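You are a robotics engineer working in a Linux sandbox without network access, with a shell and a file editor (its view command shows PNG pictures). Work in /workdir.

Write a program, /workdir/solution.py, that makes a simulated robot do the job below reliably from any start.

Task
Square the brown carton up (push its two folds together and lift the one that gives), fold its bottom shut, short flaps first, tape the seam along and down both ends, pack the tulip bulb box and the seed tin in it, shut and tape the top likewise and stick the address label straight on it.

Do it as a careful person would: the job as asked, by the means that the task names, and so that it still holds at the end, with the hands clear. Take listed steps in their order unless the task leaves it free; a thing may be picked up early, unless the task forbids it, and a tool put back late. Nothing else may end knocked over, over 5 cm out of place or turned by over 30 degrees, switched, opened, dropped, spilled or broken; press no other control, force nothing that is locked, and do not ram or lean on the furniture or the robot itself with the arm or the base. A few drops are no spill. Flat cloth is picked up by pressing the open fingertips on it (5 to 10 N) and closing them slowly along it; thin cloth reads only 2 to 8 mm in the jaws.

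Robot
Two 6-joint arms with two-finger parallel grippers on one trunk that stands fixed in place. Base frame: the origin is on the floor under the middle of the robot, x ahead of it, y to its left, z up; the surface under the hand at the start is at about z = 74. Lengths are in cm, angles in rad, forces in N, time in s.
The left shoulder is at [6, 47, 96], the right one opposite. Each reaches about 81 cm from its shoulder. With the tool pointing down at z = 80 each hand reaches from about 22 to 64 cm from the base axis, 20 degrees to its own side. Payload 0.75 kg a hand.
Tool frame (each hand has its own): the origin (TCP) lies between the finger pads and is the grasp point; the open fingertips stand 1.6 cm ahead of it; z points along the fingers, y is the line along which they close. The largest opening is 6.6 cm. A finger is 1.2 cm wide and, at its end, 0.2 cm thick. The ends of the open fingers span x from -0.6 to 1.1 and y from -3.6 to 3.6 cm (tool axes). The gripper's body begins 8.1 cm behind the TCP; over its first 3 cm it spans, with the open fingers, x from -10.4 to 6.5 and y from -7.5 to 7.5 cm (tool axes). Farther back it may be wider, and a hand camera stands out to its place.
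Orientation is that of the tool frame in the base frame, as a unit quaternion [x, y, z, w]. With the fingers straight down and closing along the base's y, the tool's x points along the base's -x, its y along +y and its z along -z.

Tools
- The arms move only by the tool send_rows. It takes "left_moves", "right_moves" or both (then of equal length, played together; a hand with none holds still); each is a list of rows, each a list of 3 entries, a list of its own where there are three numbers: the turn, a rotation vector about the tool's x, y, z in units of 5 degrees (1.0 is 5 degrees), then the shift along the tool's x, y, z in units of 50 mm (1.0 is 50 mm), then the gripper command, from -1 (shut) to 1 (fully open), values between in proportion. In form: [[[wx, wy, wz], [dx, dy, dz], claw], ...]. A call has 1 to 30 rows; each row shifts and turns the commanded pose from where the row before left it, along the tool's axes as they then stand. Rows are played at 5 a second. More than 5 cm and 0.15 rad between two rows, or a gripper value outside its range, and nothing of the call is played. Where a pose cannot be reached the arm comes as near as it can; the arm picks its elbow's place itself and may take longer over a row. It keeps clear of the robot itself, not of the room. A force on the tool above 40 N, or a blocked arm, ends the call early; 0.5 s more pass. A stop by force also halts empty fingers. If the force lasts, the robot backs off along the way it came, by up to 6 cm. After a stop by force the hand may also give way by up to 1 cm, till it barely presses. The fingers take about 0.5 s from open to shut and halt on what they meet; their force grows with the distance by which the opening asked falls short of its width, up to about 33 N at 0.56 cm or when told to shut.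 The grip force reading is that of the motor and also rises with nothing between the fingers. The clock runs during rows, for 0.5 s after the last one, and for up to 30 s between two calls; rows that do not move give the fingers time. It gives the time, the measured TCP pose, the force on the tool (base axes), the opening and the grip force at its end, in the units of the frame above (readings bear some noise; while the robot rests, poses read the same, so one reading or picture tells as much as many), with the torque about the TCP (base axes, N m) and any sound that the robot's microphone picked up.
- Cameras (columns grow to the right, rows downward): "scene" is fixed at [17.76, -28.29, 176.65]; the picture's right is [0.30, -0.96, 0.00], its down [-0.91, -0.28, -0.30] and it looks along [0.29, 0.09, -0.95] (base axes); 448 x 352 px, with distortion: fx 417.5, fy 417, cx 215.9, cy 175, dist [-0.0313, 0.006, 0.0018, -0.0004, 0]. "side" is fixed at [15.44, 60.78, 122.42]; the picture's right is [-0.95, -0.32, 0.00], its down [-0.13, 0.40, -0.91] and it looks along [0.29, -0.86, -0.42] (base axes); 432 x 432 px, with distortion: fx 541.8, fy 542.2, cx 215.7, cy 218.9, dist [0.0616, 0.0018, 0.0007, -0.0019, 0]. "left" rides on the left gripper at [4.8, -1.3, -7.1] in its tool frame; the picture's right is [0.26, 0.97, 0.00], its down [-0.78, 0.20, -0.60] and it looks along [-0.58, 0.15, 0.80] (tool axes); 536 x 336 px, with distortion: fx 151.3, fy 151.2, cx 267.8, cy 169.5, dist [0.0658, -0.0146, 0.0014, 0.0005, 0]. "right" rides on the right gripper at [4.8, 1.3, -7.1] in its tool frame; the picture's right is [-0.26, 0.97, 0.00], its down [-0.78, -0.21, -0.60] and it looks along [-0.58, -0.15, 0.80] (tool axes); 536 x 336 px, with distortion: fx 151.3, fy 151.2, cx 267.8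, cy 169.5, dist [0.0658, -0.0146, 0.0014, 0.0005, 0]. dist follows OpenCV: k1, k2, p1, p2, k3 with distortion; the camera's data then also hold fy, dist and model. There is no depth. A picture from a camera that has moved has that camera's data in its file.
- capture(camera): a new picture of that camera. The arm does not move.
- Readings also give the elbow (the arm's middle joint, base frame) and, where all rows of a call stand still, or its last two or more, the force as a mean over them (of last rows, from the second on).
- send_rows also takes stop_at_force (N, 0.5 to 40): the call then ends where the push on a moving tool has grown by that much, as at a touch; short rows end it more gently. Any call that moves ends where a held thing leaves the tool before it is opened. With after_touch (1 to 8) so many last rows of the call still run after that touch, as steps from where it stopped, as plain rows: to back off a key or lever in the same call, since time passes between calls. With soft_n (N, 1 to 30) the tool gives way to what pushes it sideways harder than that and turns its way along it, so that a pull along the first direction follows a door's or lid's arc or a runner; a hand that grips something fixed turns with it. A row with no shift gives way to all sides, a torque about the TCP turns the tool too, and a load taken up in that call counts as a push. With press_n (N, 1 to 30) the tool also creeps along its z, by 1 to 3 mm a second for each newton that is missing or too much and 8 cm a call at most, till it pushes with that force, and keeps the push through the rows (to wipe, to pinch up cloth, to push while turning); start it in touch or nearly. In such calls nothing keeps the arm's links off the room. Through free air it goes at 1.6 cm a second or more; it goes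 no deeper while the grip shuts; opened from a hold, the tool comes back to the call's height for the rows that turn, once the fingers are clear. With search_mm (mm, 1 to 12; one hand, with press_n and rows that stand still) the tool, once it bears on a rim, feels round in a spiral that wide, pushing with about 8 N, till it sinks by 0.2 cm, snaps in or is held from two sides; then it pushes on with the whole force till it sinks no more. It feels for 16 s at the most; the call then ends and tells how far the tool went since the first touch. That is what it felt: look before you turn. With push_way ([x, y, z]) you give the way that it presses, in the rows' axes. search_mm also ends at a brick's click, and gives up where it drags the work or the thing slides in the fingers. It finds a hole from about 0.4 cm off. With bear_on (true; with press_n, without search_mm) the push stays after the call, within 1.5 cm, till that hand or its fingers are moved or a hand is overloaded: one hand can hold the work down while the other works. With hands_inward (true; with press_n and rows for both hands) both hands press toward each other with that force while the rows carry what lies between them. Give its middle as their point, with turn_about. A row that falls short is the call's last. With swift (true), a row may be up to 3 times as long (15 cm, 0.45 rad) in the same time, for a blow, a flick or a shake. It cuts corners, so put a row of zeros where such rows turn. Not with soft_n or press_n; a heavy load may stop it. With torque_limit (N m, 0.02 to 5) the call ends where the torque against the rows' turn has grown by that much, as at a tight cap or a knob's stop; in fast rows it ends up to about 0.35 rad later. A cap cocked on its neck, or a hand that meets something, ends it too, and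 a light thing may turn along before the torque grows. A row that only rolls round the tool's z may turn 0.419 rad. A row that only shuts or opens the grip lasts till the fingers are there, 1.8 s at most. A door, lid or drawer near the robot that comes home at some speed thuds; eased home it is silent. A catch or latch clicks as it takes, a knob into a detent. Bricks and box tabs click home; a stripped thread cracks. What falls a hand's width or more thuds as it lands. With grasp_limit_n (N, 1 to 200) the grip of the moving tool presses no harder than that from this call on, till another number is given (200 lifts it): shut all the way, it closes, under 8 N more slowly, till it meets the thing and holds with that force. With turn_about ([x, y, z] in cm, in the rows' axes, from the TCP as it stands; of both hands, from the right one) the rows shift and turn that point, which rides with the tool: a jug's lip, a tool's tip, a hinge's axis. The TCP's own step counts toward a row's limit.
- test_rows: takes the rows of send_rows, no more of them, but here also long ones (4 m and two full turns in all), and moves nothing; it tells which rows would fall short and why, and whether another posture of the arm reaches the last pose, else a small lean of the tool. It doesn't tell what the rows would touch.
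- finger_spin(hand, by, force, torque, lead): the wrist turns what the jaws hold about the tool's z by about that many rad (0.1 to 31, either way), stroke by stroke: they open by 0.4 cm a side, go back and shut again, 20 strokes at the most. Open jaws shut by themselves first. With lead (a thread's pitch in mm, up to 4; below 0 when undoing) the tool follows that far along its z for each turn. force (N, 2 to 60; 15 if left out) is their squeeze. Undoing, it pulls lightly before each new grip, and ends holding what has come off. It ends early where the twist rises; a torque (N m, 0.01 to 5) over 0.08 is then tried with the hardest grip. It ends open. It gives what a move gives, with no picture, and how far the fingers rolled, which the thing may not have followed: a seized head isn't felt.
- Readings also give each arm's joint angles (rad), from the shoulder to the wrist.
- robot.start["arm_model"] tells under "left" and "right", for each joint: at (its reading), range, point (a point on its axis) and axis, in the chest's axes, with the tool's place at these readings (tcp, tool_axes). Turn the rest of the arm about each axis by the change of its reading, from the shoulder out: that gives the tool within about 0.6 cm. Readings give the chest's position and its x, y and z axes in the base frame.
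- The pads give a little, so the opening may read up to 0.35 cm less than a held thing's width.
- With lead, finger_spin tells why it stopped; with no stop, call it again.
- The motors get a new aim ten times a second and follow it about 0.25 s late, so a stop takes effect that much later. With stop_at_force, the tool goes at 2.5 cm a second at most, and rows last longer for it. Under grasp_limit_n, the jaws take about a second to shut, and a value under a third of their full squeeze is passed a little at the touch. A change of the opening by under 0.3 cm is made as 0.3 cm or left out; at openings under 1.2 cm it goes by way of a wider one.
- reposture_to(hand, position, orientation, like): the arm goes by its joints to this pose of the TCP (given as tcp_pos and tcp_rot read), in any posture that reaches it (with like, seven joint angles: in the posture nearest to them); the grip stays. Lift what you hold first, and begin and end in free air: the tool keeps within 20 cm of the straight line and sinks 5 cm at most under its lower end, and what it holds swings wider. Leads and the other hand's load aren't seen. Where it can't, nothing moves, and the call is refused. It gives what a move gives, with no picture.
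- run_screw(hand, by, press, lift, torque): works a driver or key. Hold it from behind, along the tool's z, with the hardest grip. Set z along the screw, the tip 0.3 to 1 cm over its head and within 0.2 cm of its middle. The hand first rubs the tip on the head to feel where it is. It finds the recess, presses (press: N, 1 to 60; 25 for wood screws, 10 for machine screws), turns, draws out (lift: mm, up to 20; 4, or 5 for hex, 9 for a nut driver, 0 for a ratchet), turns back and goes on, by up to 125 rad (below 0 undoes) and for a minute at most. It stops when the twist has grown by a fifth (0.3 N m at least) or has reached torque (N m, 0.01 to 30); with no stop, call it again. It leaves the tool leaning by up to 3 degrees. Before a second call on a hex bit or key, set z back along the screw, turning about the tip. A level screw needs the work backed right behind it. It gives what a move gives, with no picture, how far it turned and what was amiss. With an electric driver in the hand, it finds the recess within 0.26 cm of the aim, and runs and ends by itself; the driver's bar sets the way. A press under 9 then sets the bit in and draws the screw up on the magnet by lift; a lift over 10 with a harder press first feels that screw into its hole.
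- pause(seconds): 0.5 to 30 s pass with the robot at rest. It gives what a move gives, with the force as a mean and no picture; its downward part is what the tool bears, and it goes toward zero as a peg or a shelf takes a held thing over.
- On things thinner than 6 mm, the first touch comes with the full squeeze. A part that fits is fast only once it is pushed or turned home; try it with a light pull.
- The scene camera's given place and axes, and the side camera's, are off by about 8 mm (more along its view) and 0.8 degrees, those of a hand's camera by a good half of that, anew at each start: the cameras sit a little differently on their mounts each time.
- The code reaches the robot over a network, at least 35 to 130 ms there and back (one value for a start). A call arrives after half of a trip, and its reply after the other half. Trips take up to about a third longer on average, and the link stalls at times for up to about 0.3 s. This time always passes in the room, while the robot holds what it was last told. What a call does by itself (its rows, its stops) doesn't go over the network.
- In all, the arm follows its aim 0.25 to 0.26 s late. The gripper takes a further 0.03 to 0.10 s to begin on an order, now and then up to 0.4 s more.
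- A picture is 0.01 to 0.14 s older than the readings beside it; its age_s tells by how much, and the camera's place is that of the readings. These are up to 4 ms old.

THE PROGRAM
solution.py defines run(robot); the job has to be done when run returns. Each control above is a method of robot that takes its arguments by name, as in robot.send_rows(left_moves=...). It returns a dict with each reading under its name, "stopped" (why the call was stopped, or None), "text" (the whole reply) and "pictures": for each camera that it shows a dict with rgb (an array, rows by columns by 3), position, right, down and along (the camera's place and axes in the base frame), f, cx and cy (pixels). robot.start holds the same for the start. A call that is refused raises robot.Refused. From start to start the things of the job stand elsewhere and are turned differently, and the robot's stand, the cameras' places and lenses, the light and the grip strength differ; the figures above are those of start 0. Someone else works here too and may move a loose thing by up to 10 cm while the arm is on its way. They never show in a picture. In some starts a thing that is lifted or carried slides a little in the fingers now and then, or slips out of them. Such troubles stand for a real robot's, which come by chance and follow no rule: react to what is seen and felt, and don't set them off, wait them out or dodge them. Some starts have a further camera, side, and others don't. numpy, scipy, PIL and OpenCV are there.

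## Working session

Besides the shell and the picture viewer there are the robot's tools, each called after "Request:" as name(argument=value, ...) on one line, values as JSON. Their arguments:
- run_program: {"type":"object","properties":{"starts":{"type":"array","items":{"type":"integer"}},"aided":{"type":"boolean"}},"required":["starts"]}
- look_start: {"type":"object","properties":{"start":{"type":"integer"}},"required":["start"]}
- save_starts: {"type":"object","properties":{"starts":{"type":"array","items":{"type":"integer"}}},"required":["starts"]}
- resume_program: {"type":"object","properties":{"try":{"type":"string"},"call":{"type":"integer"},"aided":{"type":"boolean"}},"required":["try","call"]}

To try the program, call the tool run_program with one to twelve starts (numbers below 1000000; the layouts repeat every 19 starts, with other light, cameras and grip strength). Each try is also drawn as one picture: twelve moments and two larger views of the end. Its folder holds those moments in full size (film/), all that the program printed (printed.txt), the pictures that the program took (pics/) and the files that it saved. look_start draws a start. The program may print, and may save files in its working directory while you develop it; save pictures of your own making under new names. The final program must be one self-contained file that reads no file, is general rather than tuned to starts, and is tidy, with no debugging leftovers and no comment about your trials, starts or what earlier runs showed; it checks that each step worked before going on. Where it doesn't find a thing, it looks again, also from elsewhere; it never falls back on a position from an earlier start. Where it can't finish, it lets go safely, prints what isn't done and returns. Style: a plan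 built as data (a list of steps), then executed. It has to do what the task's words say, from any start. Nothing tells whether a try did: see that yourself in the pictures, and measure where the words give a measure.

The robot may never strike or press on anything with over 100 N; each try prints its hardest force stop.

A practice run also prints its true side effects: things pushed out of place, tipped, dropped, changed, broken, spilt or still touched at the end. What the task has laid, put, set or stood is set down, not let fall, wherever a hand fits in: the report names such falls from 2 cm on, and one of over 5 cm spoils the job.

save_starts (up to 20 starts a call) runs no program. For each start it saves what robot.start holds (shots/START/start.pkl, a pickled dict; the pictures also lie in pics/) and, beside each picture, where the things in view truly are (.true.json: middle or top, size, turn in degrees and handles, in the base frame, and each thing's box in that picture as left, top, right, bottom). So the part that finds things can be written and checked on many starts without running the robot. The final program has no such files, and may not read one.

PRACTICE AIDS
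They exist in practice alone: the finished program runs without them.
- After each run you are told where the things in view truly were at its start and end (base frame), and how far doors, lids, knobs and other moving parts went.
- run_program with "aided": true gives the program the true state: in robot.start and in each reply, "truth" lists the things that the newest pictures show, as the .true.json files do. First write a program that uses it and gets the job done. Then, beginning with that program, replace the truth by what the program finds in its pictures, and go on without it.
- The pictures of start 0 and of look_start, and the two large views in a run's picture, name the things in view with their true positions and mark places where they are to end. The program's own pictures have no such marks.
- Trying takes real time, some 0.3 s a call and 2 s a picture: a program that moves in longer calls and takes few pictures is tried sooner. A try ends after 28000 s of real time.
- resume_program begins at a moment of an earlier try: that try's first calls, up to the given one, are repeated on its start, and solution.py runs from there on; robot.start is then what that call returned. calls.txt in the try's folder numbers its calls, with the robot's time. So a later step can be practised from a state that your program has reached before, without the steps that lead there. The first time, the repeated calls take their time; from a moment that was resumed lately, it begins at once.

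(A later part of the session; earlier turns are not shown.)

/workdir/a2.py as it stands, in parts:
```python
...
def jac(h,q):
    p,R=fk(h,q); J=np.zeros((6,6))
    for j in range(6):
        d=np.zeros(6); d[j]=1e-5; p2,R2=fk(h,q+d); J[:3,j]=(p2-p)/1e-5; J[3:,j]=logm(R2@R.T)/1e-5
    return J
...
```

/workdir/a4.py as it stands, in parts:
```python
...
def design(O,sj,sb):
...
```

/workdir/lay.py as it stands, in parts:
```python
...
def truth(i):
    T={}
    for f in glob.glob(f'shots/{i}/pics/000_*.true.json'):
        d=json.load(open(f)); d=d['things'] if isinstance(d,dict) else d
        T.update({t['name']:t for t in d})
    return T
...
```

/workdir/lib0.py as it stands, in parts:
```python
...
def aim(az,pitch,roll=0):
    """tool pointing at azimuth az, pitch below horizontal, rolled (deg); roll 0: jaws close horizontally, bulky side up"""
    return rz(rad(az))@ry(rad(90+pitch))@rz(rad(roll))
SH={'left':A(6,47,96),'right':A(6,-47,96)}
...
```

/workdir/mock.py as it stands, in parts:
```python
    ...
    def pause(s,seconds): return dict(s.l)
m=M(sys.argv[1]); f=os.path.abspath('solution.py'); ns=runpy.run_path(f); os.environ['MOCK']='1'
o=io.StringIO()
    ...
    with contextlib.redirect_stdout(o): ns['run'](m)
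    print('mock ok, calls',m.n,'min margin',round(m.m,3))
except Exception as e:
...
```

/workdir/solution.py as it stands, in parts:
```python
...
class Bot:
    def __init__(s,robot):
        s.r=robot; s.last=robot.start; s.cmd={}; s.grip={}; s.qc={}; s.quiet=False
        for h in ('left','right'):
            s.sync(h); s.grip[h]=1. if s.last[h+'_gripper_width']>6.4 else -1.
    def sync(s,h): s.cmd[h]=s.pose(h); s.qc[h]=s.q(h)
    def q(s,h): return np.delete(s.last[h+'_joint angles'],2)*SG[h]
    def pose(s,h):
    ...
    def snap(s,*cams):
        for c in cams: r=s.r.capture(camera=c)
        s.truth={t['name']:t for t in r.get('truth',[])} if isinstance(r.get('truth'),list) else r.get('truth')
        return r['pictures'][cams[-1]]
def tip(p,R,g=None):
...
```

```bash
cd /workdir; cat > a5.py <<'EOF'
exec(open('a4.py').read().split("rng=")[0])
O=[o for f in ('021_start7','021_start0') for o in pickle.load(open(f'runs/{f}/al.pkl','rb')) if o['cc'][0]>.88 and o['area']>1300]
S,E=design(O,(1.2,.4,.4,3,2,2),.2); N=np.diag(1/S**2); T=sum(k[3].T@k[3] for k in E)/len(E)
for o in O:
    k=6+18*(o['h']=='right'); G=np.zeros((3,len(S))); G[:,k+6:k+12]=jac(o['h'],o['q'])[3:]*15; T+=G.T@G/len(E)
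sel=[]
for i in range(16):
    h=list(SH)[i%2]; c=[(np.trace(T@np.linalg.inv(N+M.T@W@M)),j) for j,(M,y,W,_) in enumerate(E) if O[j]['h']==h and j not in sel and O[j]['pose'][0][0]<44]
    v,j=min(c); sel.append(j); N=N+E[j][0].T@E[j][2]@E[j][0]
print(np.sqrt(v))
for j in sorted(sel,key=lambda j:(O[j]['h'],O[j]['q'][5])):
    o=O[j]; p,R=o['pose']; az=deg(np.arctan2(R[1,2],R[0,2])); pi=deg(np.arcsin(-R[2,2])); Q=aim(az,pi).T@R
    print(o['h'],p.round(0),round(az),round(pi),round(deg(np.arctan2(Q[1,0],Q[0,0]))),o['q'],int(o['area']),np.round(o['cc'],2))
EOF
python3 a5.py
```

```text
0.16921484181543478
left [34. -7. 97.] -48 38 -53 [-1.18  0.43  1.55  0.75  0.4  -1.85] 1665 [0.97 0.65]
left [40. 11. 93.] -85 82 -92 [-0.78  0.45  1.39 -0.1   1.19 -0.85] 1824 [0.99 0.88]
left [ 37. -15.  98.] -84 32 -96 [-0.99  0.74  1.02 -0.79  0.57 -0.7 ] 2413 [0.94 0.34]
left [35.  9. 92.] -65 78 -2 [-0.91  0.34  1.6  -0.06  1.    0.22] 2229 [0.96 0.64]
left [35. 19. 98.] -100 48 -45 [-0.44  0.06  1.95 -0.83  1.07  0.9 ] 2356 [0.96 0.52]
left [26. -1. 96.] -53 80 95 [-1.19  0.47  1.23  0.04  1.28  1.39] 2002 [0.92 0.59]
left [40. 13. 93.] -84 81 77 [-0.76  0.4   1.48 -0.11  1.15  2.1 ] 1713 [0.97 0.77]
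left [ 41.  -2. 105.] -80 37 95 [-0.81  0.38  1.36 -0.73  0.7   2.63] 1923 [0.92 0.32]
right [ 33. -42.  96.] 31 87 -88 [ 0.15 -0.24  2.17  0.02  1.17 -1.93] 1957 [0.98 0.8 ]
right [ 27. -21.  97.] 28 79 -97 [ 0.95 -0.13  2.04 -0.1   1.06 -1.2 ] 1566 [0.99 0.79]
right [ 26. -12.  92.] 113 51 96 [ 0.74  0.11  2.07  0.87  0.9  -0.1 ] 1545 [0.99 0.62]
right [ 38. -49.  94.] -50 67 -43 [ 0.13 -0.19  2.24 -0.42  0.92  0.48] 1382 [0.97 0.2 ]
right [ 32. -30. 104.] 88 22 169 [-0.06 -0.21  2.33  1.24  1.39  0.87] 2014 [1.   0.82]
right [ 40. -53.  99.] 36 39 -175 [-0.63 -0.18  2.29  1.04  1.02  1.38] 2788 [0.94 0.69]
right [40. -5. 98.] 2 77 41 [ 0.95  0.58  1.02 -0.18  1.41  1.64] 2325 [0.97 0.76]
right [ 30. -17. 101.] -60 88 18 [ 0.92  0.1   1.61 -0.03  1.44  2.29] 1939 [0.97 0.28]
```

```bash
mkdir -p /workdir/src; cd /workdir; cat > src/10_geometry.py <<'EOF'
"""Pack a carton with two soft arms: square it, shut and tape it, fill it, label it.

Lengths are in cm, forces in N; angles are in degrees wherever a pose is written down.
"""
from collections import namedtuple

import cv2
import numpy as np
from scipy import ndimage
from scipy.optimize import least_squares
from scipy.spatial.transform import Rotation

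# ---------------------------------------------------------------- geometry

X, Y, Z = np.eye(3)
rad, deg, norm = np.radians, np.degrees, np.linalg.norm
HANDS = ("left", "right")
TABLE = 74.0
FINGERTIP = 1.6  # how far the fingertips stand ahead of the TCP

Pose = namedtuple("Pose", "p R")


class Trouble(Exception):
    """A step did not work."""


class Stopped(Trouble):
    """The robot ended a move early."""


def vec(*values):
    return np.array(values, float)


def unit(v):
    return np.asarray(v, float) / norm(v)


def skew(v):
    return np.cross(np.eye(3), v)


def rot(rotvec):
    return cv2.Rodrigues(np.asarray(rotvec, float))[0]


def rotvec(R):
    return Rotation.from_matrix(R).as_rotvec()


def turn(axis, degrees):
    return rot(rad(degrees) * axis)


def heading(azimuth):
    return vec(np.cos(rad(azimuth)), np.sin(rad(azimuth)), 0)


def azimuth(v):
    return deg(np.arctan2(v[1], v[0]))


def wrap(angle, period=360.0):
    return (angle + period / 2) % period - period / 2


def aim(az, pitch, roll=0.0):
    """Tool pointing along az, pitch below level; at roll 0 the jaws close level, bulky side up."""
    return turn(Z, az) @ turn(Y, 90 + pitch) @ turn(Z, roll)


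def frame(z, x):
    z = unit(z)
    x = unit(x - z * (x @ z))
    return np.column_stack([x, np.cross(z, x), z])


def tip(p, R):
    """The TCP pose that puts the middle of the fingertips at p."""
    return Pose(p - FINGERTIP * R[:, 2], R)


def tip_of(pose):
    return pose.p + FINGERTIP * pose.R[:, 2]


def shifted(pose, by):
    return Pose(pose.p + by, pose.R)


def between(a, b, s):
    return Pose(a.p + s * (b.p - a.p), a.R @ rot(s * rotvec(a.R.T @ b.R)))


def gap(a, b):
    """Distance (cm) and angle (rad) between two poses."""
    return norm(b.p - a.p), norm(rotvec(a.R.T @ b.R))


# ---------------------------------------------------------------- kinematics

SHOULDER = {"left": vec(6, 47, 96), "right": vec(6, -47, 96)}
JOINT_SIGN = {"left": vec(-1, 1, 1, -1, 1, -1), "right": np.ones(6)}
JOINT_LOW = vec(-3.054, -1.815, 0.35, -3.054, -1.832, -3.054)
JOINT_HIGH = vec(3.054, 1.221, 3.106, 3.054, 2.199, 3.054)
UPPER_ARM, FOREARM, HAND = vec(5.955, 0, 30), 30.0, 20.0
STIFFNESS = vec(43, 265, 227, 10.4, 37.1, 10.4)  # N m / rad
FRICTION = rad(vec(0.05, 0.5, 0.3, 0.15, 0.2, 0.15))  # how far a joint rests short of its aim
SAG = rad(vec(0, 0.25, 0.2, 0, 0, 0))


def chain(hand, q):
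    """The tool's pose and each joint's point and axis."""
    p, R, joints = SHOULDER[hand], np.eye(3), []
    links = (0 * X, UPPER_ARM, FOREARM * X, 0 * X, 0 * X, HAND * X)
    for axis, angle, link in zip((Z, Y, Y, X, Y, X), q - vec(0, 0, np.pi / 2, 0, 0, 0), links):
        joints.append((p, R @ axis))
        R = R @ rot(angle * axis)
        p = p + R @ link
    return Pose(p, R @ turn(Y, 90)), joints


def forward(hand, q):
    return chain(hand, q)[0]


def jacobian(hand, q):
    pose, joints = chain(hand, q)
    return np.column_stack([np.r_[skew(axis) @ (pose.p - p), axis] for p, axis in joints])


def postures(hand, pose):
    """Both sets of joint angles that give this pose; none if it is out of reach."""
    w = pose.p - HAND * pose.R[:, 2] - SHOULDER[hand]
    upper, bend, d = norm(UPPER_ARM), np.arctan2(UPPER_ARM[0], UPPER_ARM[2]), norm(w)
    if not 8 < d < upper + FOREARM:
        return []
    q0 = np.arctan2(w[1], w[0])
    q1 = np.arctan2(norm(w[:2]), w[2]) - np.arccos((upper**2 + d**2 - FOREARM**2) / (2 * upper * d)) - bend
    q2 = np.pi + bend - np.arccos((upper**2 + FOREARM**2 - d**2) / (2 * upper * FOREARM))
    M = (rot(q0 * Z) @ rot((q1 + q2 - np.pi / 2) * Y)).T @ pose.R @ turn(Y, -90)
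    q3, q4, q5 = np.arctan2(M[1, 0], -M[2, 0]), np.arccos(np.clip(M[0, 0], -1, 1)), np.arctan2(M[0, 1], M[0, 2])
    flip = wrap(vec(q3, q5) + np.pi, 2 * np.pi)
    return [vec(q0, q1, q2, q3, q4, q5), vec(q0, q1, q2, flip[0], -q4, flip[1])]


def inverse(hand, pose, near):
    """The joint angles for this pose that follow on from near, or None."""
    found = [near + wrap(q - near, 2 * np.pi) for q in postures(hand, pose)]
    return min(found, key=lambda q: np.abs(q - near).sum(), default=None)


def room(q):
    """How far (rad) the nearest joint limit is."""
    return -9.0 if q is None else min((q - JOINT_LOW).min(), (JOINT_HIGH - q).min())
EOF
cat > src/20_rig.py <<'EOF'


# ---------------------------------------------------------------- moving the arms

class Arm:
    """One arm: what calibration found out about it, and what it was last told."""

    def __init__(self, hand, reading):
        self.hand = hand
        self.offset = np.zeros(6)  # true joint angles less their readings
        self.base = np.zeros(3)  # shift of the whole arm
        self.mount = np.zeros(6)  # shift and turn of its camera, in the camera's axes
        self.grip = 1.0
        self.push = np.zeros(3)  # force that the tool is to exert, a load's weight included
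        self.restart(reading)

    def restart(self, reading):
        """Take up from where the arm has come to rest."""
        self.read(reading)
        self.goal, self.sent = self.q.copy(), forward(self.hand, self.q)
        self.drag, self.trim, self.adrift = np.zeros(6), np.zeros(6), True

    def read(self, reading):
        self.q = np.delete(reading[self.hand + "_joint angles"], 2) * JOINT_SIGN[self.hand]
        self.force = vec(*reading[self.hand + "_ft_force"])
        self.width = reading[self.hand + "_gripper_width"]

    def true(self, q):
        return shifted(forward(self.hand, q + self.offset), self.base)

    @property
    def pose(self):
        return self.true(self.q)

    @property
    def target(self):
        return self.true(self.goal)

    def solve(self, pose, near):
        q = inverse(self.hand, shifted(pose, -self.base), near + self.offset)
        return None if q is None else q - self.offset

    def leeway(self, q, path):
        """The least room to the joint limits along a path begun in posture q."""
        least = room(q)
        for a, b in zip(path, path[1:]):
            count = int(max(vec(*gap(a, b)) / (3, 0.1))) + 1
            for i in range(1, count + 1):
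                before, q = q, self.solve(between(a, b, i / count), q)
                if q is None:
                    return -9.0
                least = min(least, room(q), 0.6 - np.abs(q - before).max())
        return least

    def posture(self, path):
        """The leeway and joint angles of the best posture to begin a path in."""
        options = [q - self.offset for q in postures(self.hand, shifted(path[0], -self.base))]
        rated = [(self.leeway(q, path), q) for q in options]
        return max(rated, key=lambda r: min(r[0], 0.15) - 0.01 * np.abs(r[1] - self.goal).sum(), default=(-9.0, None))

    def order(self, goal):
        """The pose to command so that the joints get to goal, given friction and the push."""
        self.drag = np.clip(self.drag + (goal - self.goal) / FRICTION.clip(rad(0.2)), -1, 1)
        self.goal = goal
        give = jacobian(self.hand, goal)[:3].T @ self.push / 100 / STIFFNESS
        q = goal - SAG + FRICTION * self.drag + self.trim + give
        return forward(self.hand, np.clip(q, JOINT_LOW + 0.005, JOINT_HIGH - 0.005))

    def row(self, pose):
        before, self.sent = self.sent, pose
        spin, shift = rotvec(before.R.T @ pose.R), before.R.T @ (pose.p - before.p)
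        return [(spin / rad(5)).tolist(), (shift / 5).tolist(), float(self.grip)]


class Rig:
    """Moves both arms through true poses."""

    def __init__(self, robot):
        self.robot = robot
        self.arms = {hand: Arm(hand, robot.start) for hand in HANDS}
        self.left, self.right = self.arms.values()

    def note(self, reading, hands):
        for arm in self.arms.values():
            arm.read(reading)
        if reading["stopped"]:
            for hand in hands:
                self.arms[hand].restart(reading)
            raise Stopped(reading["stopped"])

    def play(self, tracks, hold=0, push=None, **options):
        """Play equally long lists of joint angles, changing over to the given pushes on the way."""
        arms = [self.arms[hand] for hand in tracks]
        pushes = [(arm.push, (push or {}).get(arm.hand, arm.push)) for arm in arms]
        rows, count = {hand: [] for hand in tracks}, len(tracks[arms[0].hand])
        for i in range(count):
            for arm, (before, after) in zip(arms, pushes):
                arm.push = before + (after - before) * (i + 1) / count
            legs = [(arm.sent, arm.order(tracks[arm.hand][i])) for arm in arms]
            parts = int(max(max(vec(*gap(*leg)) / (4.9, 0.147)) for leg in legs)) + 1
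            for arm, leg in zip(arms, legs):
                rows[arm.hand] += [arm.row(between(*leg, (k + 1) / parts)) for k in range(parts)]
        for arm in arms:
            rows[arm.hand] += [arm.row(arm.sent)] * hold
        for i in range(0, len(rows[arms[0].hand]), 30):
            moves = {hand + "_moves": rows[hand][i:i + 30] for hand in rows}
            self.note(self.robot.send_rows(**moves, **options), rows)

    def move(self, step=3.0, swing=0.11, left=None, right=None, **options):
        """Go straight through a pose or list of poses, by step cm and swing rad a row at most."""
        paths = {hand: [self.arms[hand].target] + ([path] if isinstance(path, Pose) else list(path))
                 for hand, path in zip(HANDS, (left, right)) if path is not None}
        tracks = {hand: [self.arms[hand].goal] for hand in paths}
        for i in range(min(map(len, paths.values())) - 1):
            count = int(max(max(vec(*gap(*path[i:i + 2])) / (step, swing)) for path in paths.values()) + 0.999)
            for hand, path in paths.items():
                for k in range(max(count, 1)):
                    q = self.arms[hand].solve(between(*path[i:i + 2], (k + 1) / max(count, 1)), tracks[hand][-1])
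                    if room(q) < 0:
                        raise Trouble(f"the {hand} hand cannot reach {path[i + 1].p.round()}")
                    tracks[hand].append(q)
        self.play({hand: track[1:] for hand, track in tracks.items()}, **options)

    def swing(self, **goals):
        """Go by the joints to these angles."""
        tracks = {}
        for hand, q in goals.items():
            arm = self.arms[hand]
            arm.trim = np.zeros(6)
            if arm.adrift or q[4] * arm.goal[4] < 0:
                self.reposture(arm, q)
            else:
                tracks[hand] = (arm.goal, q)
        if tracks:
            count = 1
            for hand, (a, b) in tracks.items():
                way = [forward(hand, q) for q in np.linspace(a, b, 9)]
                need = [8 * max(vec(*gap(*leg)) / (4.4, 0.135)) for leg in zip(way, way[1:])]
                count = max(count, int(max(*need, np.abs(b - a).max() / 0.2)) + 1)
            self.play({hand: np.linspace(a, b, count + 1)[1:] for hand, (a, b) in tracks.items()})

    def reposture(self, arm, q):
        arm.sent = arm.order(q)
        try:
            reading = self.robot.reposture_to(
                hand=arm.hand, position=arm.sent.p.tolist(),
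                orientation=Rotation.from_matrix(arm.sent.R).as_quat().tolist(),
                like=np.insert(q * JOINT_SIGN[arm.hand], 2, 0).tolist())
        except self.robot.Refused as refusal:
            arm.restart(self.robot.pause(seconds=0.5))
            raise Trouble(f"the {arm.hand} arm cannot change its posture: {refusal}") from None
        arm.adrift = False
        self.note(reading, [arm.hand])

    def fly(self, **paths):
        """Go by the joints to the first pose of each path, in a posture that can follow the rest."""
        goals = {}
        for hand, path in paths.items():
            path = [path] if isinstance(path, Pose) else list(path)
            leeway, goals[hand] = self.arms[hand].posture(path)
            if leeway < 0:
                raise Trouble(f"the {hand} hand cannot work at {path[0].p.round()}")
        self.swing(**goals)

    def stay(self, *hands, rows=1, **options):
        self.play({hand: [self.arms[hand].goal] * rows for hand in hands}, **options)

    def jaws(self, rows=3, limit=None, **grips):
        for hand, grip in grips.items():
            self.arms[hand].grip = grip
        self.stay(*grips, rows=rows, **({} if limit is None else {"grasp_limit_n": limit}))

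    def settle(self, *hands, within=0.15, tries=3):
        """In free air, take out what friction has left of the last move."""
        for _ in range(tries):
            off = [hand for hand in hands if gap(self.arms[hand].pose, self.arms[hand].target)[0] > within]
            if not off:
                return
            for arm in map(self.arms.get, off):
                error = arm.goal - arm.q
                way = np.where(np.abs(error) > rad(0.08), np.sign(error), 0)
                arm.drag = np.where(way != 0, way, arm.drag)
                arm.trim = np.clip(arm.trim + 0.8 * error * np.abs(way), -rad(1.5), rad(1.5))
            self.stay(*off, rows=2)
EOF
cat > src/30_camera.py <<'EOF'


# ---------------------------------------------------------------- pictures and calibration

CELL = 0.25  # cell size of top views
PARK = {"left": vec(-0.35, -0.85, 2.25, 0, 1.55, -0.35), "right": vec(-0.8, -0.75, 2.15, 0, 1.55, -0.8)}
SURVEY = {  # joint angles that show each hand camera the table in many ways
    "left": [(-1.0, 0.35, 1.6, 0.6, 0.7, -1.85), (-0.78, 0.35, 1.4, -0.1, 1.2, -0.85),
             (-1.0, 0.7, 1.05, -0.8, 0.6, -0.7), (-0.9, 0.25, 1.6, -0.05, 1.0, 0.2),
             (-0.45, 0.05, 1.95, -0.85, 1.05, 0.9), (-1.1, 0.45, 1.25, 0.05, 1.3, 1.4),
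             (-0.76, 0.3, 1.5, -0.1, 1.15, 2.1), (-0.8, 0.4, 1.35, -0.75, 0.7, 2.6)],
    "right": [(0.15, -0.24, 2.17, 0.0, 1.17, -1.9), (0.8, -0.05, 1.95, -0.1, 1.05, -1.2),
              (0.5, 0.05, 2.05, 0.85, 0.9, -0.1), (0.65, -0.05, 2.1, -0.45, 0.9, 0.5),
              (-0.05, -0.2, 2.3, 1.25, 1.4, 0.85), (-0.3, -0.2, 2.25, 1.05, 1.0, 1.4),
              (0.9, 0.5, 1.1, -0.2, 1.4, 1.65), (0.7, 0.1, 1.6, 0.0, 1.35, 2.3)]}


class Picture:
    """A picture with its camera's place."""

    def __init__(self, data):
        self.rgb = np.asarray(data["rgb"])
        self.log = np.log(self.rgb.astype(np.float32) + 12)
        self.p = vec(*data["position"])
        self.R = frame(vec(*data["along"]), vec(*data["right"]))
        self.K = np.array([[data["f"], 0, data["cx"]], [0, data.get("fy", data["f"]), data["cy"]], [0, 0, 1]])
        self.dist = vec(*data.get("dist", [0] * 5))

    def nudge(self, by):
        self.p, self.R = self.p + by[:3], rot(by[3:]) @ self.R

    def pixel(self, points):
        local = (np.asarray(points) - self.p) @ self.R
        x, y = np.moveaxis(local[..., :2] / np.maximum(local[..., 2:], 1e-3), -1, 0)
        k1, k2, p1, p2, k3 = self.dist
        r = np.minimum(x * x + y * y, 4.5)
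        gain = 1 + r * (k1 + r * (k2 + r * k3))
        bent = [x * gain + 2 * p1 * x * y + p2 * (r + 2 * x * x), y * gain + p1 * (r + 2 * y * y) + 2 * p2 * x * y]
        return np.stack(bent, -1) * np.diag(self.K)[:2] + self.K[:2, 2]

    def ray(self, pixels):
        pixels = np.asarray(pixels, float)
        flat = cv2.undistortPoints(pixels.reshape(-1, 1, 2), self.K, self.dist).reshape(pixels.shape)
        return np.concatenate([flat, np.ones_like(flat[..., :1])], -1) @ self.R.T

    def ground(self, pixels, z):
        """Where the rays through these pixels meet height z."""
        ray = self.ray(pixels)
        return self.p + ray * (z - self.p[2]) / ray[..., 2:]

    def sample(self, image, points):
        """The image's values at a two-dimensional array of points."""
        where = np.clip(self.pixel(points), -9, 2000).astype(np.float32)
        return cv2.remap(image, where[..., 0], where[..., 1], cv2.INTER_LINEAR)


def floor_grid(z=TABLE):
    x, y = np.meshgrid(np.arange(85, 10, -CELL), np.arange(50, -85, -CELL), indexing="ij")
    return np.stack([x, y, np.full_like(x, z)], -1)


def morph(mask, operation, radius):
    size = 2 * int(radius) + 1
    disk = cv2.getStructuringElement(cv2.MORPH_ELLIPSE, (size, size))
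    return cv2.morphologyEx(mask.astype(np.uint8), operation, disk) > 0


def largest(mask):
    labels, count = ndimage.label(mask)
    return labels == 1 + np.argmax(np.bincount(labels.ravel())[1:]) if count else mask


def blur(image, sigma):
    return cv2.GaussianBlur(image.astype(np.float32), (0, 0), sigma)


def is_green(log):
    return (log[..., 1] - log[..., 0] > 0.13) & (log[..., 1] - log[..., 2] > 0.05)


def is_brown(log):
    warmth = log[..., 0] - log[..., 1]
    return (warmth > 0.08) & (warmth < 0.45) & (log[..., 1] - log[..., 2] > 0.2)


def table_map(scene):
    """Points on the table and the flat carton, and which of them are that."""
    points = floor_grid()
    log = scene.sample(scene.log, points)
    card = morph(largest(morph(is_brown(log), cv2.MORPH_OPEN, 4)), cv2.MORPH_CLOSE, 8)
    wood = largest(morph(is_green(log), cv2.MORPH_CLOSE, 2))
    points[..., 2] += blur(morph(card, cv2.MORPH_DILATE, 1), 2)
    return points, morph(morph(wood | card, cv2.MORPH_CLOSE, 3), cv2.MORPH_ERODE, 4)


def drift(points, camera):
    """How what is seen at points of a level plane drifts as the camera shifts and turns."""
    ray = points - camera
    move = np.concatenate([np.broadcast_to(np.eye(3), (len(ray), 3, 3)), np.cross(np.eye(3), ray[:, None])], 1)
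    return move[..., :2] - ray[:, None, :2] * move[..., 2:] / ray[:, None, 2:]


def mismatch(scene, picture, flat, points, usable, scale):
    """Normal equations, in both cameras' poses, of the difference between their top views."""
    ray = points - picture.p
    near = norm(ray, axis=-1)
    seen = (usable & (picture.sample(flat, points) > 0.9) & (-ray[..., 2] > 0.33 * near)).astype(np.float32)
    if seen.sum() * CELL**2 < 300:
        return None
    crop = ndimage.find_objects(seen.astype(int))[0]
    points, seen, shrink = points[crop], seen[crop], max(1, int(scale / CELL / 1.2))

    def small(image):
        size = (image.shape[1] // shrink, image.shape[0] // shrink)
        return cv2.resize(image.astype(np.float32), size, interpolation=cv2.INTER_AREA)

    weight, cells = small(seen), small(points)
    cell, inside = abs(cells[0, 0, 0] - cells[1, 0, 0]), weight > 0.9

    def features(source):
        log = small(source.sample(source.log, points) * seen[..., None])
        hue, light, wide = (blur(layer, k * scale / cell) / np.maximum(blur(weight, k * scale / cell), 1e-3) for
                            layer, k in ((log[..., 0] - log[..., 1], 1), (log.mean(-1), 1), (log.mean(-1), 3)))
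        return np.stack([hue, light - wide], -1)

    ours, theirs = features(picture), features(scene)
    slope = -np.stack(np.gradient((ours + theirs) / 2, axis=(0, 1)), -1)[inside] / cell
    ours, theirs, cells = ours[inside], theirs[inside], cells[inside].astype(float)
    error = ours - theirs * np.clip((ours.std(0) + 0.01) / (theirs.std(0) + 0.01), 0.7, 1.4)
    error -= np.median(error, 0)
    J = np.einsum("nfk,npk->nfp", slope, np.concatenate([drift(cells, picture.p), -drift(cells, scene.p)], 1))
    noise = np.maximum(1.5 * np.median(np.abs(error), 0), 0.008) + 0.25 * scale * norm(slope, axis=-1)
    trust = np.minimum(1, 30 / small(near[crop])[inside])[:, None] * cell / max(scale, 0.5)
    weighted = (J * (trust**2 / 30 / (noise**2 + 0.25 * error**2))[..., None]).reshape(-1, 12)
    return weighted.T @ J.reshape(-1, 12), weighted.T @ error.ravel(), np.corrcoef(ours[:, 0], theirs[:, 0])[0, 1]


def register(scene, picture, points, usable):
    """Move a hand picture's camera till its top view matches the scene's; give the fit's weights."""
    soft = blur(picture.log, 0.7)
    flat = morph(morph(is_green(soft) | is_brown(soft), cv2.MORPH_CLOSE, 2), cv2.MORPH_ERODE, 1).astype(np.float32)
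    given, prior = Pose(picture.p, picture.R), np.diag(vec(1.5, 1.5, 1.5, 0.1, 0.1, 0.1) ** -2)
    for scale in (2.5, 1.2, 0.6, 0.3):
        for gain in (1.5, 1.5, 1.5, 1, 1):
            found = mismatch(scene, picture, flat, points, usable, scale)
            if found is None:
                return None
            H, slope, likeness = found
            moved = np.r_[picture.p - given.p, rotvec(picture.R @ given.R.T)]
            picture.nudge(gain * np.linalg.solve(H[:6, :6] + prior, slope[:6] - prior @ moved))
    return H if likeness > 0.8 else None


class Eyes:
    """Takes pictures and knows where the cameras truly are."""

    def __init__(self, rig):
        self.rig = rig
        self.scene_error = np.zeros(6)
        self.mounts = {}
        for hand, arm in rig.arms.items():
            picture, tool = Picture(rig.robot.start["pictures"][hand]), forward(hand, arm.q)
            self.mounts[hand] = Pose(tool.R.T @ (picture.p - tool.p), tool.R.T @ picture.R)

    def capture(self, camera):
        return Picture(self.rig.robot.capture(camera=camera)["pictures"][camera])

    def joints(self, hand, picture):
        """The joint readings that go with a hand picture."""
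        R = picture.R @ self.mounts[hand].R.T
        return inverse(hand, Pose(picture.p - R @ self.mounts[hand].p, R), self.rig.arms[hand].q)

    def camera(self, arm, q):
        tool, mount = arm.true(q), self.mounts[arm.hand]
        R = tool.R @ mount.R
        return Pose(tool.p + tool.R @ mount.p + R @ arm.mount[:3], R @ rot(arm.mount[3:]))

    def look(self, camera="scene"):
        picture = self.capture(camera)
        if camera == "scene":
            picture.nudge(self.scene_error)
        else:
            picture.p, picture.R = self.camera(self.rig.arms[camera], self.joints(camera, picture))
        return picture

    def survey(self, hand):
        """Find the hand camera's place, as the scene camera has it, in many postures."""
        scene, shots = self.capture("scene"), []
        for q in SURVEY[hand]:
            self.rig.swing(**{hand: vec(*q)})
            self.rig.stay(hand, rows=2)
            picture = self.capture(hand)
            shots.append((picture, self.joints(hand, picture)))
        self.rig.swing(**{hand: PARK[hand]})
        points, usable = table_map(scene)
        fits = [(picture, q, register(scene, picture, points, usable)) for picture, q in shots]
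        return [(hand, q, Pose(picture.p, picture.R), H) for picture, q, H in fits if H is not None]

    def calibrate(self, views):
        """Fit the joints' offsets and the cameras' errors to surveyed views; give each view's misfit."""
        spread = np.r_[0.5, 0.5, 0.8, rad([0.5] * 3), np.tile(
            np.r_[rad([1.2, 0.4, 0.4, 3, 2, 2]), [0.15] * 3, 0.35, 0.35, 0.6, rad([0.35] * 3)], 2)]
        slack = np.diag(vec(0.1, 0.1, 0.1, 0.002, 0.002, 0.002) ** 2)
        terms = [(np.linalg.solve(H[:6, :6], H[:6, 6:]),
                  np.linalg.cholesky(np.linalg.inv(np.linalg.inv(H[:6, :6]) + slack)).T) for *_, H in views]

        def errors(x):
            self.scene_error, *parts = np.split(x * spread, [6, 12, 15, 21, 27, 30])
            for i, arm in enumerate(self.rig.arms.values()):
                arm.offset, arm.base, arm.mount = parts[3 * i:3 * i + 3]
            found = []
            for (hand, q, seen, _), (coupling, weight) in zip(views, terms):
                model = self.camera(self.rig.arms[hand], q)
                error = np.r_[model.p - seen.p, rotvec(model.R @ seen.R.T)]
                found.append(weight @ (error + coupling @ self.scene_error))
            return np.array(found)

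        x, trust = np.zeros(len(spread)), np.ones((len(views), 1))
        for _ in range(4):
            x = least_squares(lambda v: np.r_[(trust * errors(v)).ravel(), v], x, method="lm", xtol=1e-3).x
            misfit = (errors(x) ** 2).sum(1)
            trust = (1 + misfit[:, None] / 20) ** -0.5
        return misfit
EOF
cat > dev.py <<'EOF'
# ---------------- development harness (not part of the final program)
import os,pickle,base64,zlib,time,traceback
np.set_printoptions(suppress=True,precision=2,linewidth=200)
MOCK=bool(os.environ.get('MOCK'))
class Proxy:
    def __init__(s,robot,n=0): s.r=robot; s.n=n; s.start=robot.start; s.Refused=robot.Refused; s.truth={}; s.all={}; s.t=0; s.log=[]; s.note(robot.start)
    def note(s,r):
        if isinstance(r.get('truth'),list) and r['truth']: s.truth={t['name']:t for t in r['truth']}; s.all.update(s.truth)
        if 'left_tcp_pos' in r: s.last=r; s.t=r.get('t',0)
    def __getattr__(s,k):
        if k.startswith('__') or k=='r': raise AttributeError(k)
        def f(**kw):
            s.n+=1; r=getattr(s.r,k)(**kw); s.note(r)
            ex=[l for l in r.get('text','').split('\n') if 'sound' in l.lower() or 'heard' in l.lower()]
            if ex: print('  [',s.n,ex,']')
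            return r
        return f
    def __getstate__(s): return {'n':s.n,'all':s.all,'last':{k:v for k,v in s.last.items() if k!='pictures'}}
def ck(job,name):
    if MOCK: return
    pickle.dump(job,open(f'ck_{name}.pkl','wb')) if False else open(f'ck_{name}.bin','wb').write(zlib.compress(dumps(job)))
    print(f'== {name} call {job.rig.robot.n} t {job.rig.robot.t}')
class _P(pickle.Pickler):
    def persistent_id(s,o):
        if isinstance(o,type) and globals().get(o.__name__) is o and o.__module__==__name__: return o.__name__
class _U(pickle.Unpickler):
    def persistent_load(s,n): return globals()[n]
def dumps(o):
    import io; f=io.BytesIO(); _P(f).dump(o); return f.getvalue()
def restore(robot):
    import io; job=_U(io.BytesIO(zlib.decompress(base64.b64decode(SAVED)))).load(); old=job.rig.robot.__dict__
    if MOCK: robot.load(old['last'],old['all'],{h:a.sent for h,a in job.rig.arms.items()})
    job.rig.robot=Proxy(robot,old['n']); job.rig.robot.all={**old['all'],**job.rig.robot.all}; job.rig.robot.last=old['last']; return job
def show(job,*hands,tag=''):
    for h in hands:
        a=job.rig.arms[h]; p,t=a.pose,a.target
        print(f' {tag}{h[0]} tip',tip_of(t).round(1),'err',(tip_of(p)-tip_of(t)).round(2),deg(rotvec(p.R@t.R.T)).round(1),'F',a.force.round(0),'w',a.width)
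def tbox(T):
    T={k[13:]:v for k,v in T.items() if k.startswith('brown carton')}
    ax=lambda **S:unit(sum(s*vec(*T[n.replace('_',' ')]['axis']) for n,s in S.items() if n.replace('_',' ') in T))
    a=ax(left_wall=-1,right_wall=-1,back_wall=-1)
    e=ax(front_bottom_flap=-1,back_bottom_flap=1,front_top_flap=1,back_top_flap=-1)
    u=ax(left_bottom_flap=1,right_bottom_flap=-1,left_top_flap=-1,right_top_flap=1)
    c=np.mean([vec(*T[n]['centre'])+d for n,d in (('left wall',10.68*e),('right wall',-10.68*e),('back wall',-7.68*u),('',7.68*u)) if n in T],0)
    e=unit(e-a*(a@e)); return c,np.column_stack([e,a,np.cross(e,a)]),deg(np.arccos(e@u))
def state(job,*cams,tag=''):
    r=job.rig.robot; T={}
    for c in cams or ('scene','side'): r.truth={}; r.capture(camera=c); T.update(r.truth)
    r.truth=T
    s=' '.join(f"{n[13:].replace(' wall','W').replace(' bottom flap','B').replace(' top flap','T')}={t['now']:.0f}" for n,t in sorted(T.items()) if "now" in t and (abs(t["now"])>2.5 or "wall" in n) and n[13:] not in ("back wall","right wall"))
    try: c,R,th=tbox(T); s+=f" c={c.round(1)} yaw={azimuth(R[:,0]):.0f} ez={R[2,0]:.2f} a={R[:,1].round(2)}"
    except Exception: pass
    print('   ',tag,s); return T
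EOF
cat > mk.py <<'EOF'
# mk.py EXP [RUN CKNAME] : build solution.py from src/*.py + dev.py + EXP; dry-run it
import sys,glob,base64,subprocess,os
s=''.join(open(f).read() for f in sorted(glob.glob('src/[0-8]*.py')))+open('dev.py').read(); a=sys.argv[2:]
if len(a)==2:
    d=glob.glob(f'runs/{int(a[0]):03d}_*' if a[0].isdigit() else f'runs/{a[0]}')[0]
    s+=f"SAVED={base64.b64encode(open(f'{d}/ck_{a[1]}.bin','rb').read())!r}\n"
    print(os.path.basename(d),[l for l in open(d+'/printed.txt') if l.startswith(f'== {a[1]} ')][-1:])
open('solution.py','w').write(s+open(sys.argv[1]).read())
subprocess.run(['python3','mock2.py',a[0] if len(a)==1 else '0'])
EOF
cat > mock2.py <<'EOF'
import sys,pickle,json,numpy as np,runpy,os,io,contextlib,traceback
os.environ['MOCK']='1'
ns=runpy.run_path('solution.py'); globals().update({k:ns[k] for k in 'Pose rot rad deg inverse room JOINT_SIGN HANDS Rotation forward vec norm'.split()})
class M:
    class Refused(Exception): pass
    def __init__(s,a):
        s.start=pickle.load(open(f'shots/{a}/start.pkl','rb')); s.start['truth']=json.load(open(f'shots/{a}/pics/000_scene.true.json'))['things']
        s.load(s.start,{t['name']:t for t in s.start['truth']}); s.n=0; s.m=9; s.rows=0
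    def load(s,last,truth,sent=None):
        s.l=dict(last); s.l.pop('pictures',0); s.l.pop('truth',0); s.l.update(stopped=None,text=''); s.truth=list(truth.values()); s.start['truth']=s.truth
        s.q={h:np.delete(s.l[h+'_joint angles'],2)*JOINT_SIGN[h] for h in HANDS}; s.p=sent or {h:forward(h,s.q[h]) for h in HANDS}
    def send_rows(s,**k):
        for h in HANDS:
            for w,d,g in k.get(h+'_moves',[]):
                assert norm(d)<=1.0001 and norm(w)*rad(5)<=0.1501 and abs(g)<=1,(w,d,g)
                p,R=s.p[h]; s.p[h]=Pose(p+R@np.array(d)*5,R@rot(np.array(w)*rad(5))); s.q[h]=inverse(h,s.p[h],s.q[h]); s.m=min(s.m,room(s.q[h])); s.rows+=1
                s.l[h+'_gripper_width']=3.3*(g+1)
            s.l[h+'_joint angles']=list(np.insert(s.q[h]*JOINT_SIGN[h],2,0))
        s.n+=1; return dict(s.l)
    def reposture_to(s,hand,position,orientation,like):
        s.p[hand]=Pose(np.array(position),Rotation.from_quat(orientation).as_matrix()); s.q[hand]=np.delete(like,2)*JOINT_SIGN[hand]; return s.send_rows()
    def capture(s,camera): return {'pictures':s.start['pictures'],'truth':s.truth}
    def pause(s,seconds): return dict(s.l)
m=M(sys.argv[1]); o=io.StringIO()
try:
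    with contextlib.redirect_stdout(o): ns['run'](m)
    print('mock ok, calls',m.n,'rows',m.rows,'min room',round(m.m,3))
except Exception as e:
    print(o.getvalue()[-300:]); print(''.join(traceback.format_exception(e)[2:])[-700:])
if os.environ.get('V'): print(o.getvalue())
EOF
cat > e.py <<'EOF'
class Job: pass
def run(robot):
    job=Job(); job.rig=rig=Rig(Proxy(robot)); job.eyes=eyes=Eyes(rig); D=[]
    play=rig.play
    def logged(tracks,**k):
        q0={h:rig.arms[h].q.copy() for h in tracks}; play(tracks,**k)
        for h in tracks:
            a=rig.arms[h]; r=rig.robot.last; D.append(dict(h=h,q0=q0[h],goal=a.goal,qc=inverse(h,a.sent,a.goal),q=a.q,drag=a.drag,F=a.force,M=r[h+'_moment']))
    rig.play=logged
    rig.swing(**PARK); print(rig.robot.t,[deg(a.q-a.goal) for a in rig.arms.values()],[a.pose.p for a in rig.arms.values()])
    state(job,'scene'); t=time.process_time()
    V=eyes.survey('left')+eyes.survey('right')
    if not MOCK:
        print(len(V),eyes.calibrate(V).round(0),time.process_time()-t); print(eyes.scene_error[:3],deg(eyes.scene_error[3:]))
    for a in rig.arms.values(): print(deg(a.offset),a.base,a.mount[:3],deg(a.mount[3:]))
    del rig.play; ck(job,'cal'); rig.play=logged
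    rig.fly(left=tip(vec(35,0,95),aim(-60,60)),right=tip(vec(40,-30,95),aim(0,90)))
    for d in ((0,0,-7),(0,0,6),(5,0,0),(-3,-5,-5),(0,8,0),(-6,0,4)):
        rig.move(**{h:shifted(a.target,vec(*d)) for h,a in rig.arms.items()}); s=[(a.pose.p-a.target.p).round(2) for a in rig.arms.values()]; n=rig.robot.n
        rig.settle(*HANDS); print(d,*s,'->',*[(a.pose.p-a.target.p).round(2) for a in rig.arms.values()],rig.robot.n-n)
    if not MOCK: pickle.dump(D,open('id.pkl','wb'))
EOF
python3 mk.py e.py 13; python3 - <<'EOF'
exec(open('/workdir/src/10_geometry.py').read()+open('/workdir/src/20_rig.py').read()+open('/workdir/src/30_camera.py').read())
for h in HANDS:
    print(h,forward(h,PARK[h]).p.round(0),[forward(h,vec(*q)).p.round(0).tolist() for q in SURVEY[h]])
EOF
```

```text
mock ok, calls 61 rows 359 min room 0.451
left [ 20.  42. 106.] [[41.0, 5.0, 95.0], [40.0, 11.0, 97.0], [36.0, -15.0, 99.0], [35.0, 9.0, 96.0], [35.0, 18.0, 99.0], [30.0, 2.0, 97.0], [39.0, 13.0, 97.0], [42.0, -2.0, 104.0]]
right [ 18. -59. 107.] [[33.0, -43.0, 96.0], [33.0, -22.0, 97.0], [34.0, -18.0, 95.0], [38.0, -31.0, 94.0], [32.0, -30.0, 104.0], [41.0, -43.0, 100.0], [42.0, -8.0, 99.0], [37.0, -21.0, 101.0]]
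```

```bash
cd /workdir && ls && ls src && wc -l src/*.py dev.py mk.py mock2.py e.py
```

```text
a1.py
a2.py
a3.py
a4.py
a5.py
body.py
dev.py
e.py
lay.py
lib0.py
mk.py
mock.py
mock2.py
pics
reg.py
runs
shots
solution.py
src
start0
sv.py
t1.py
tools_m.py
v
vt.py
10_geometry.py
20_rig.py
30_camera.py
  156 src/10_geometry.py
  184 src/20_rig.py
  223 src/30_camera.py
   53 dev.py
    9 mk.py
   30 mock2.py
   21 e.py
  676 total
```

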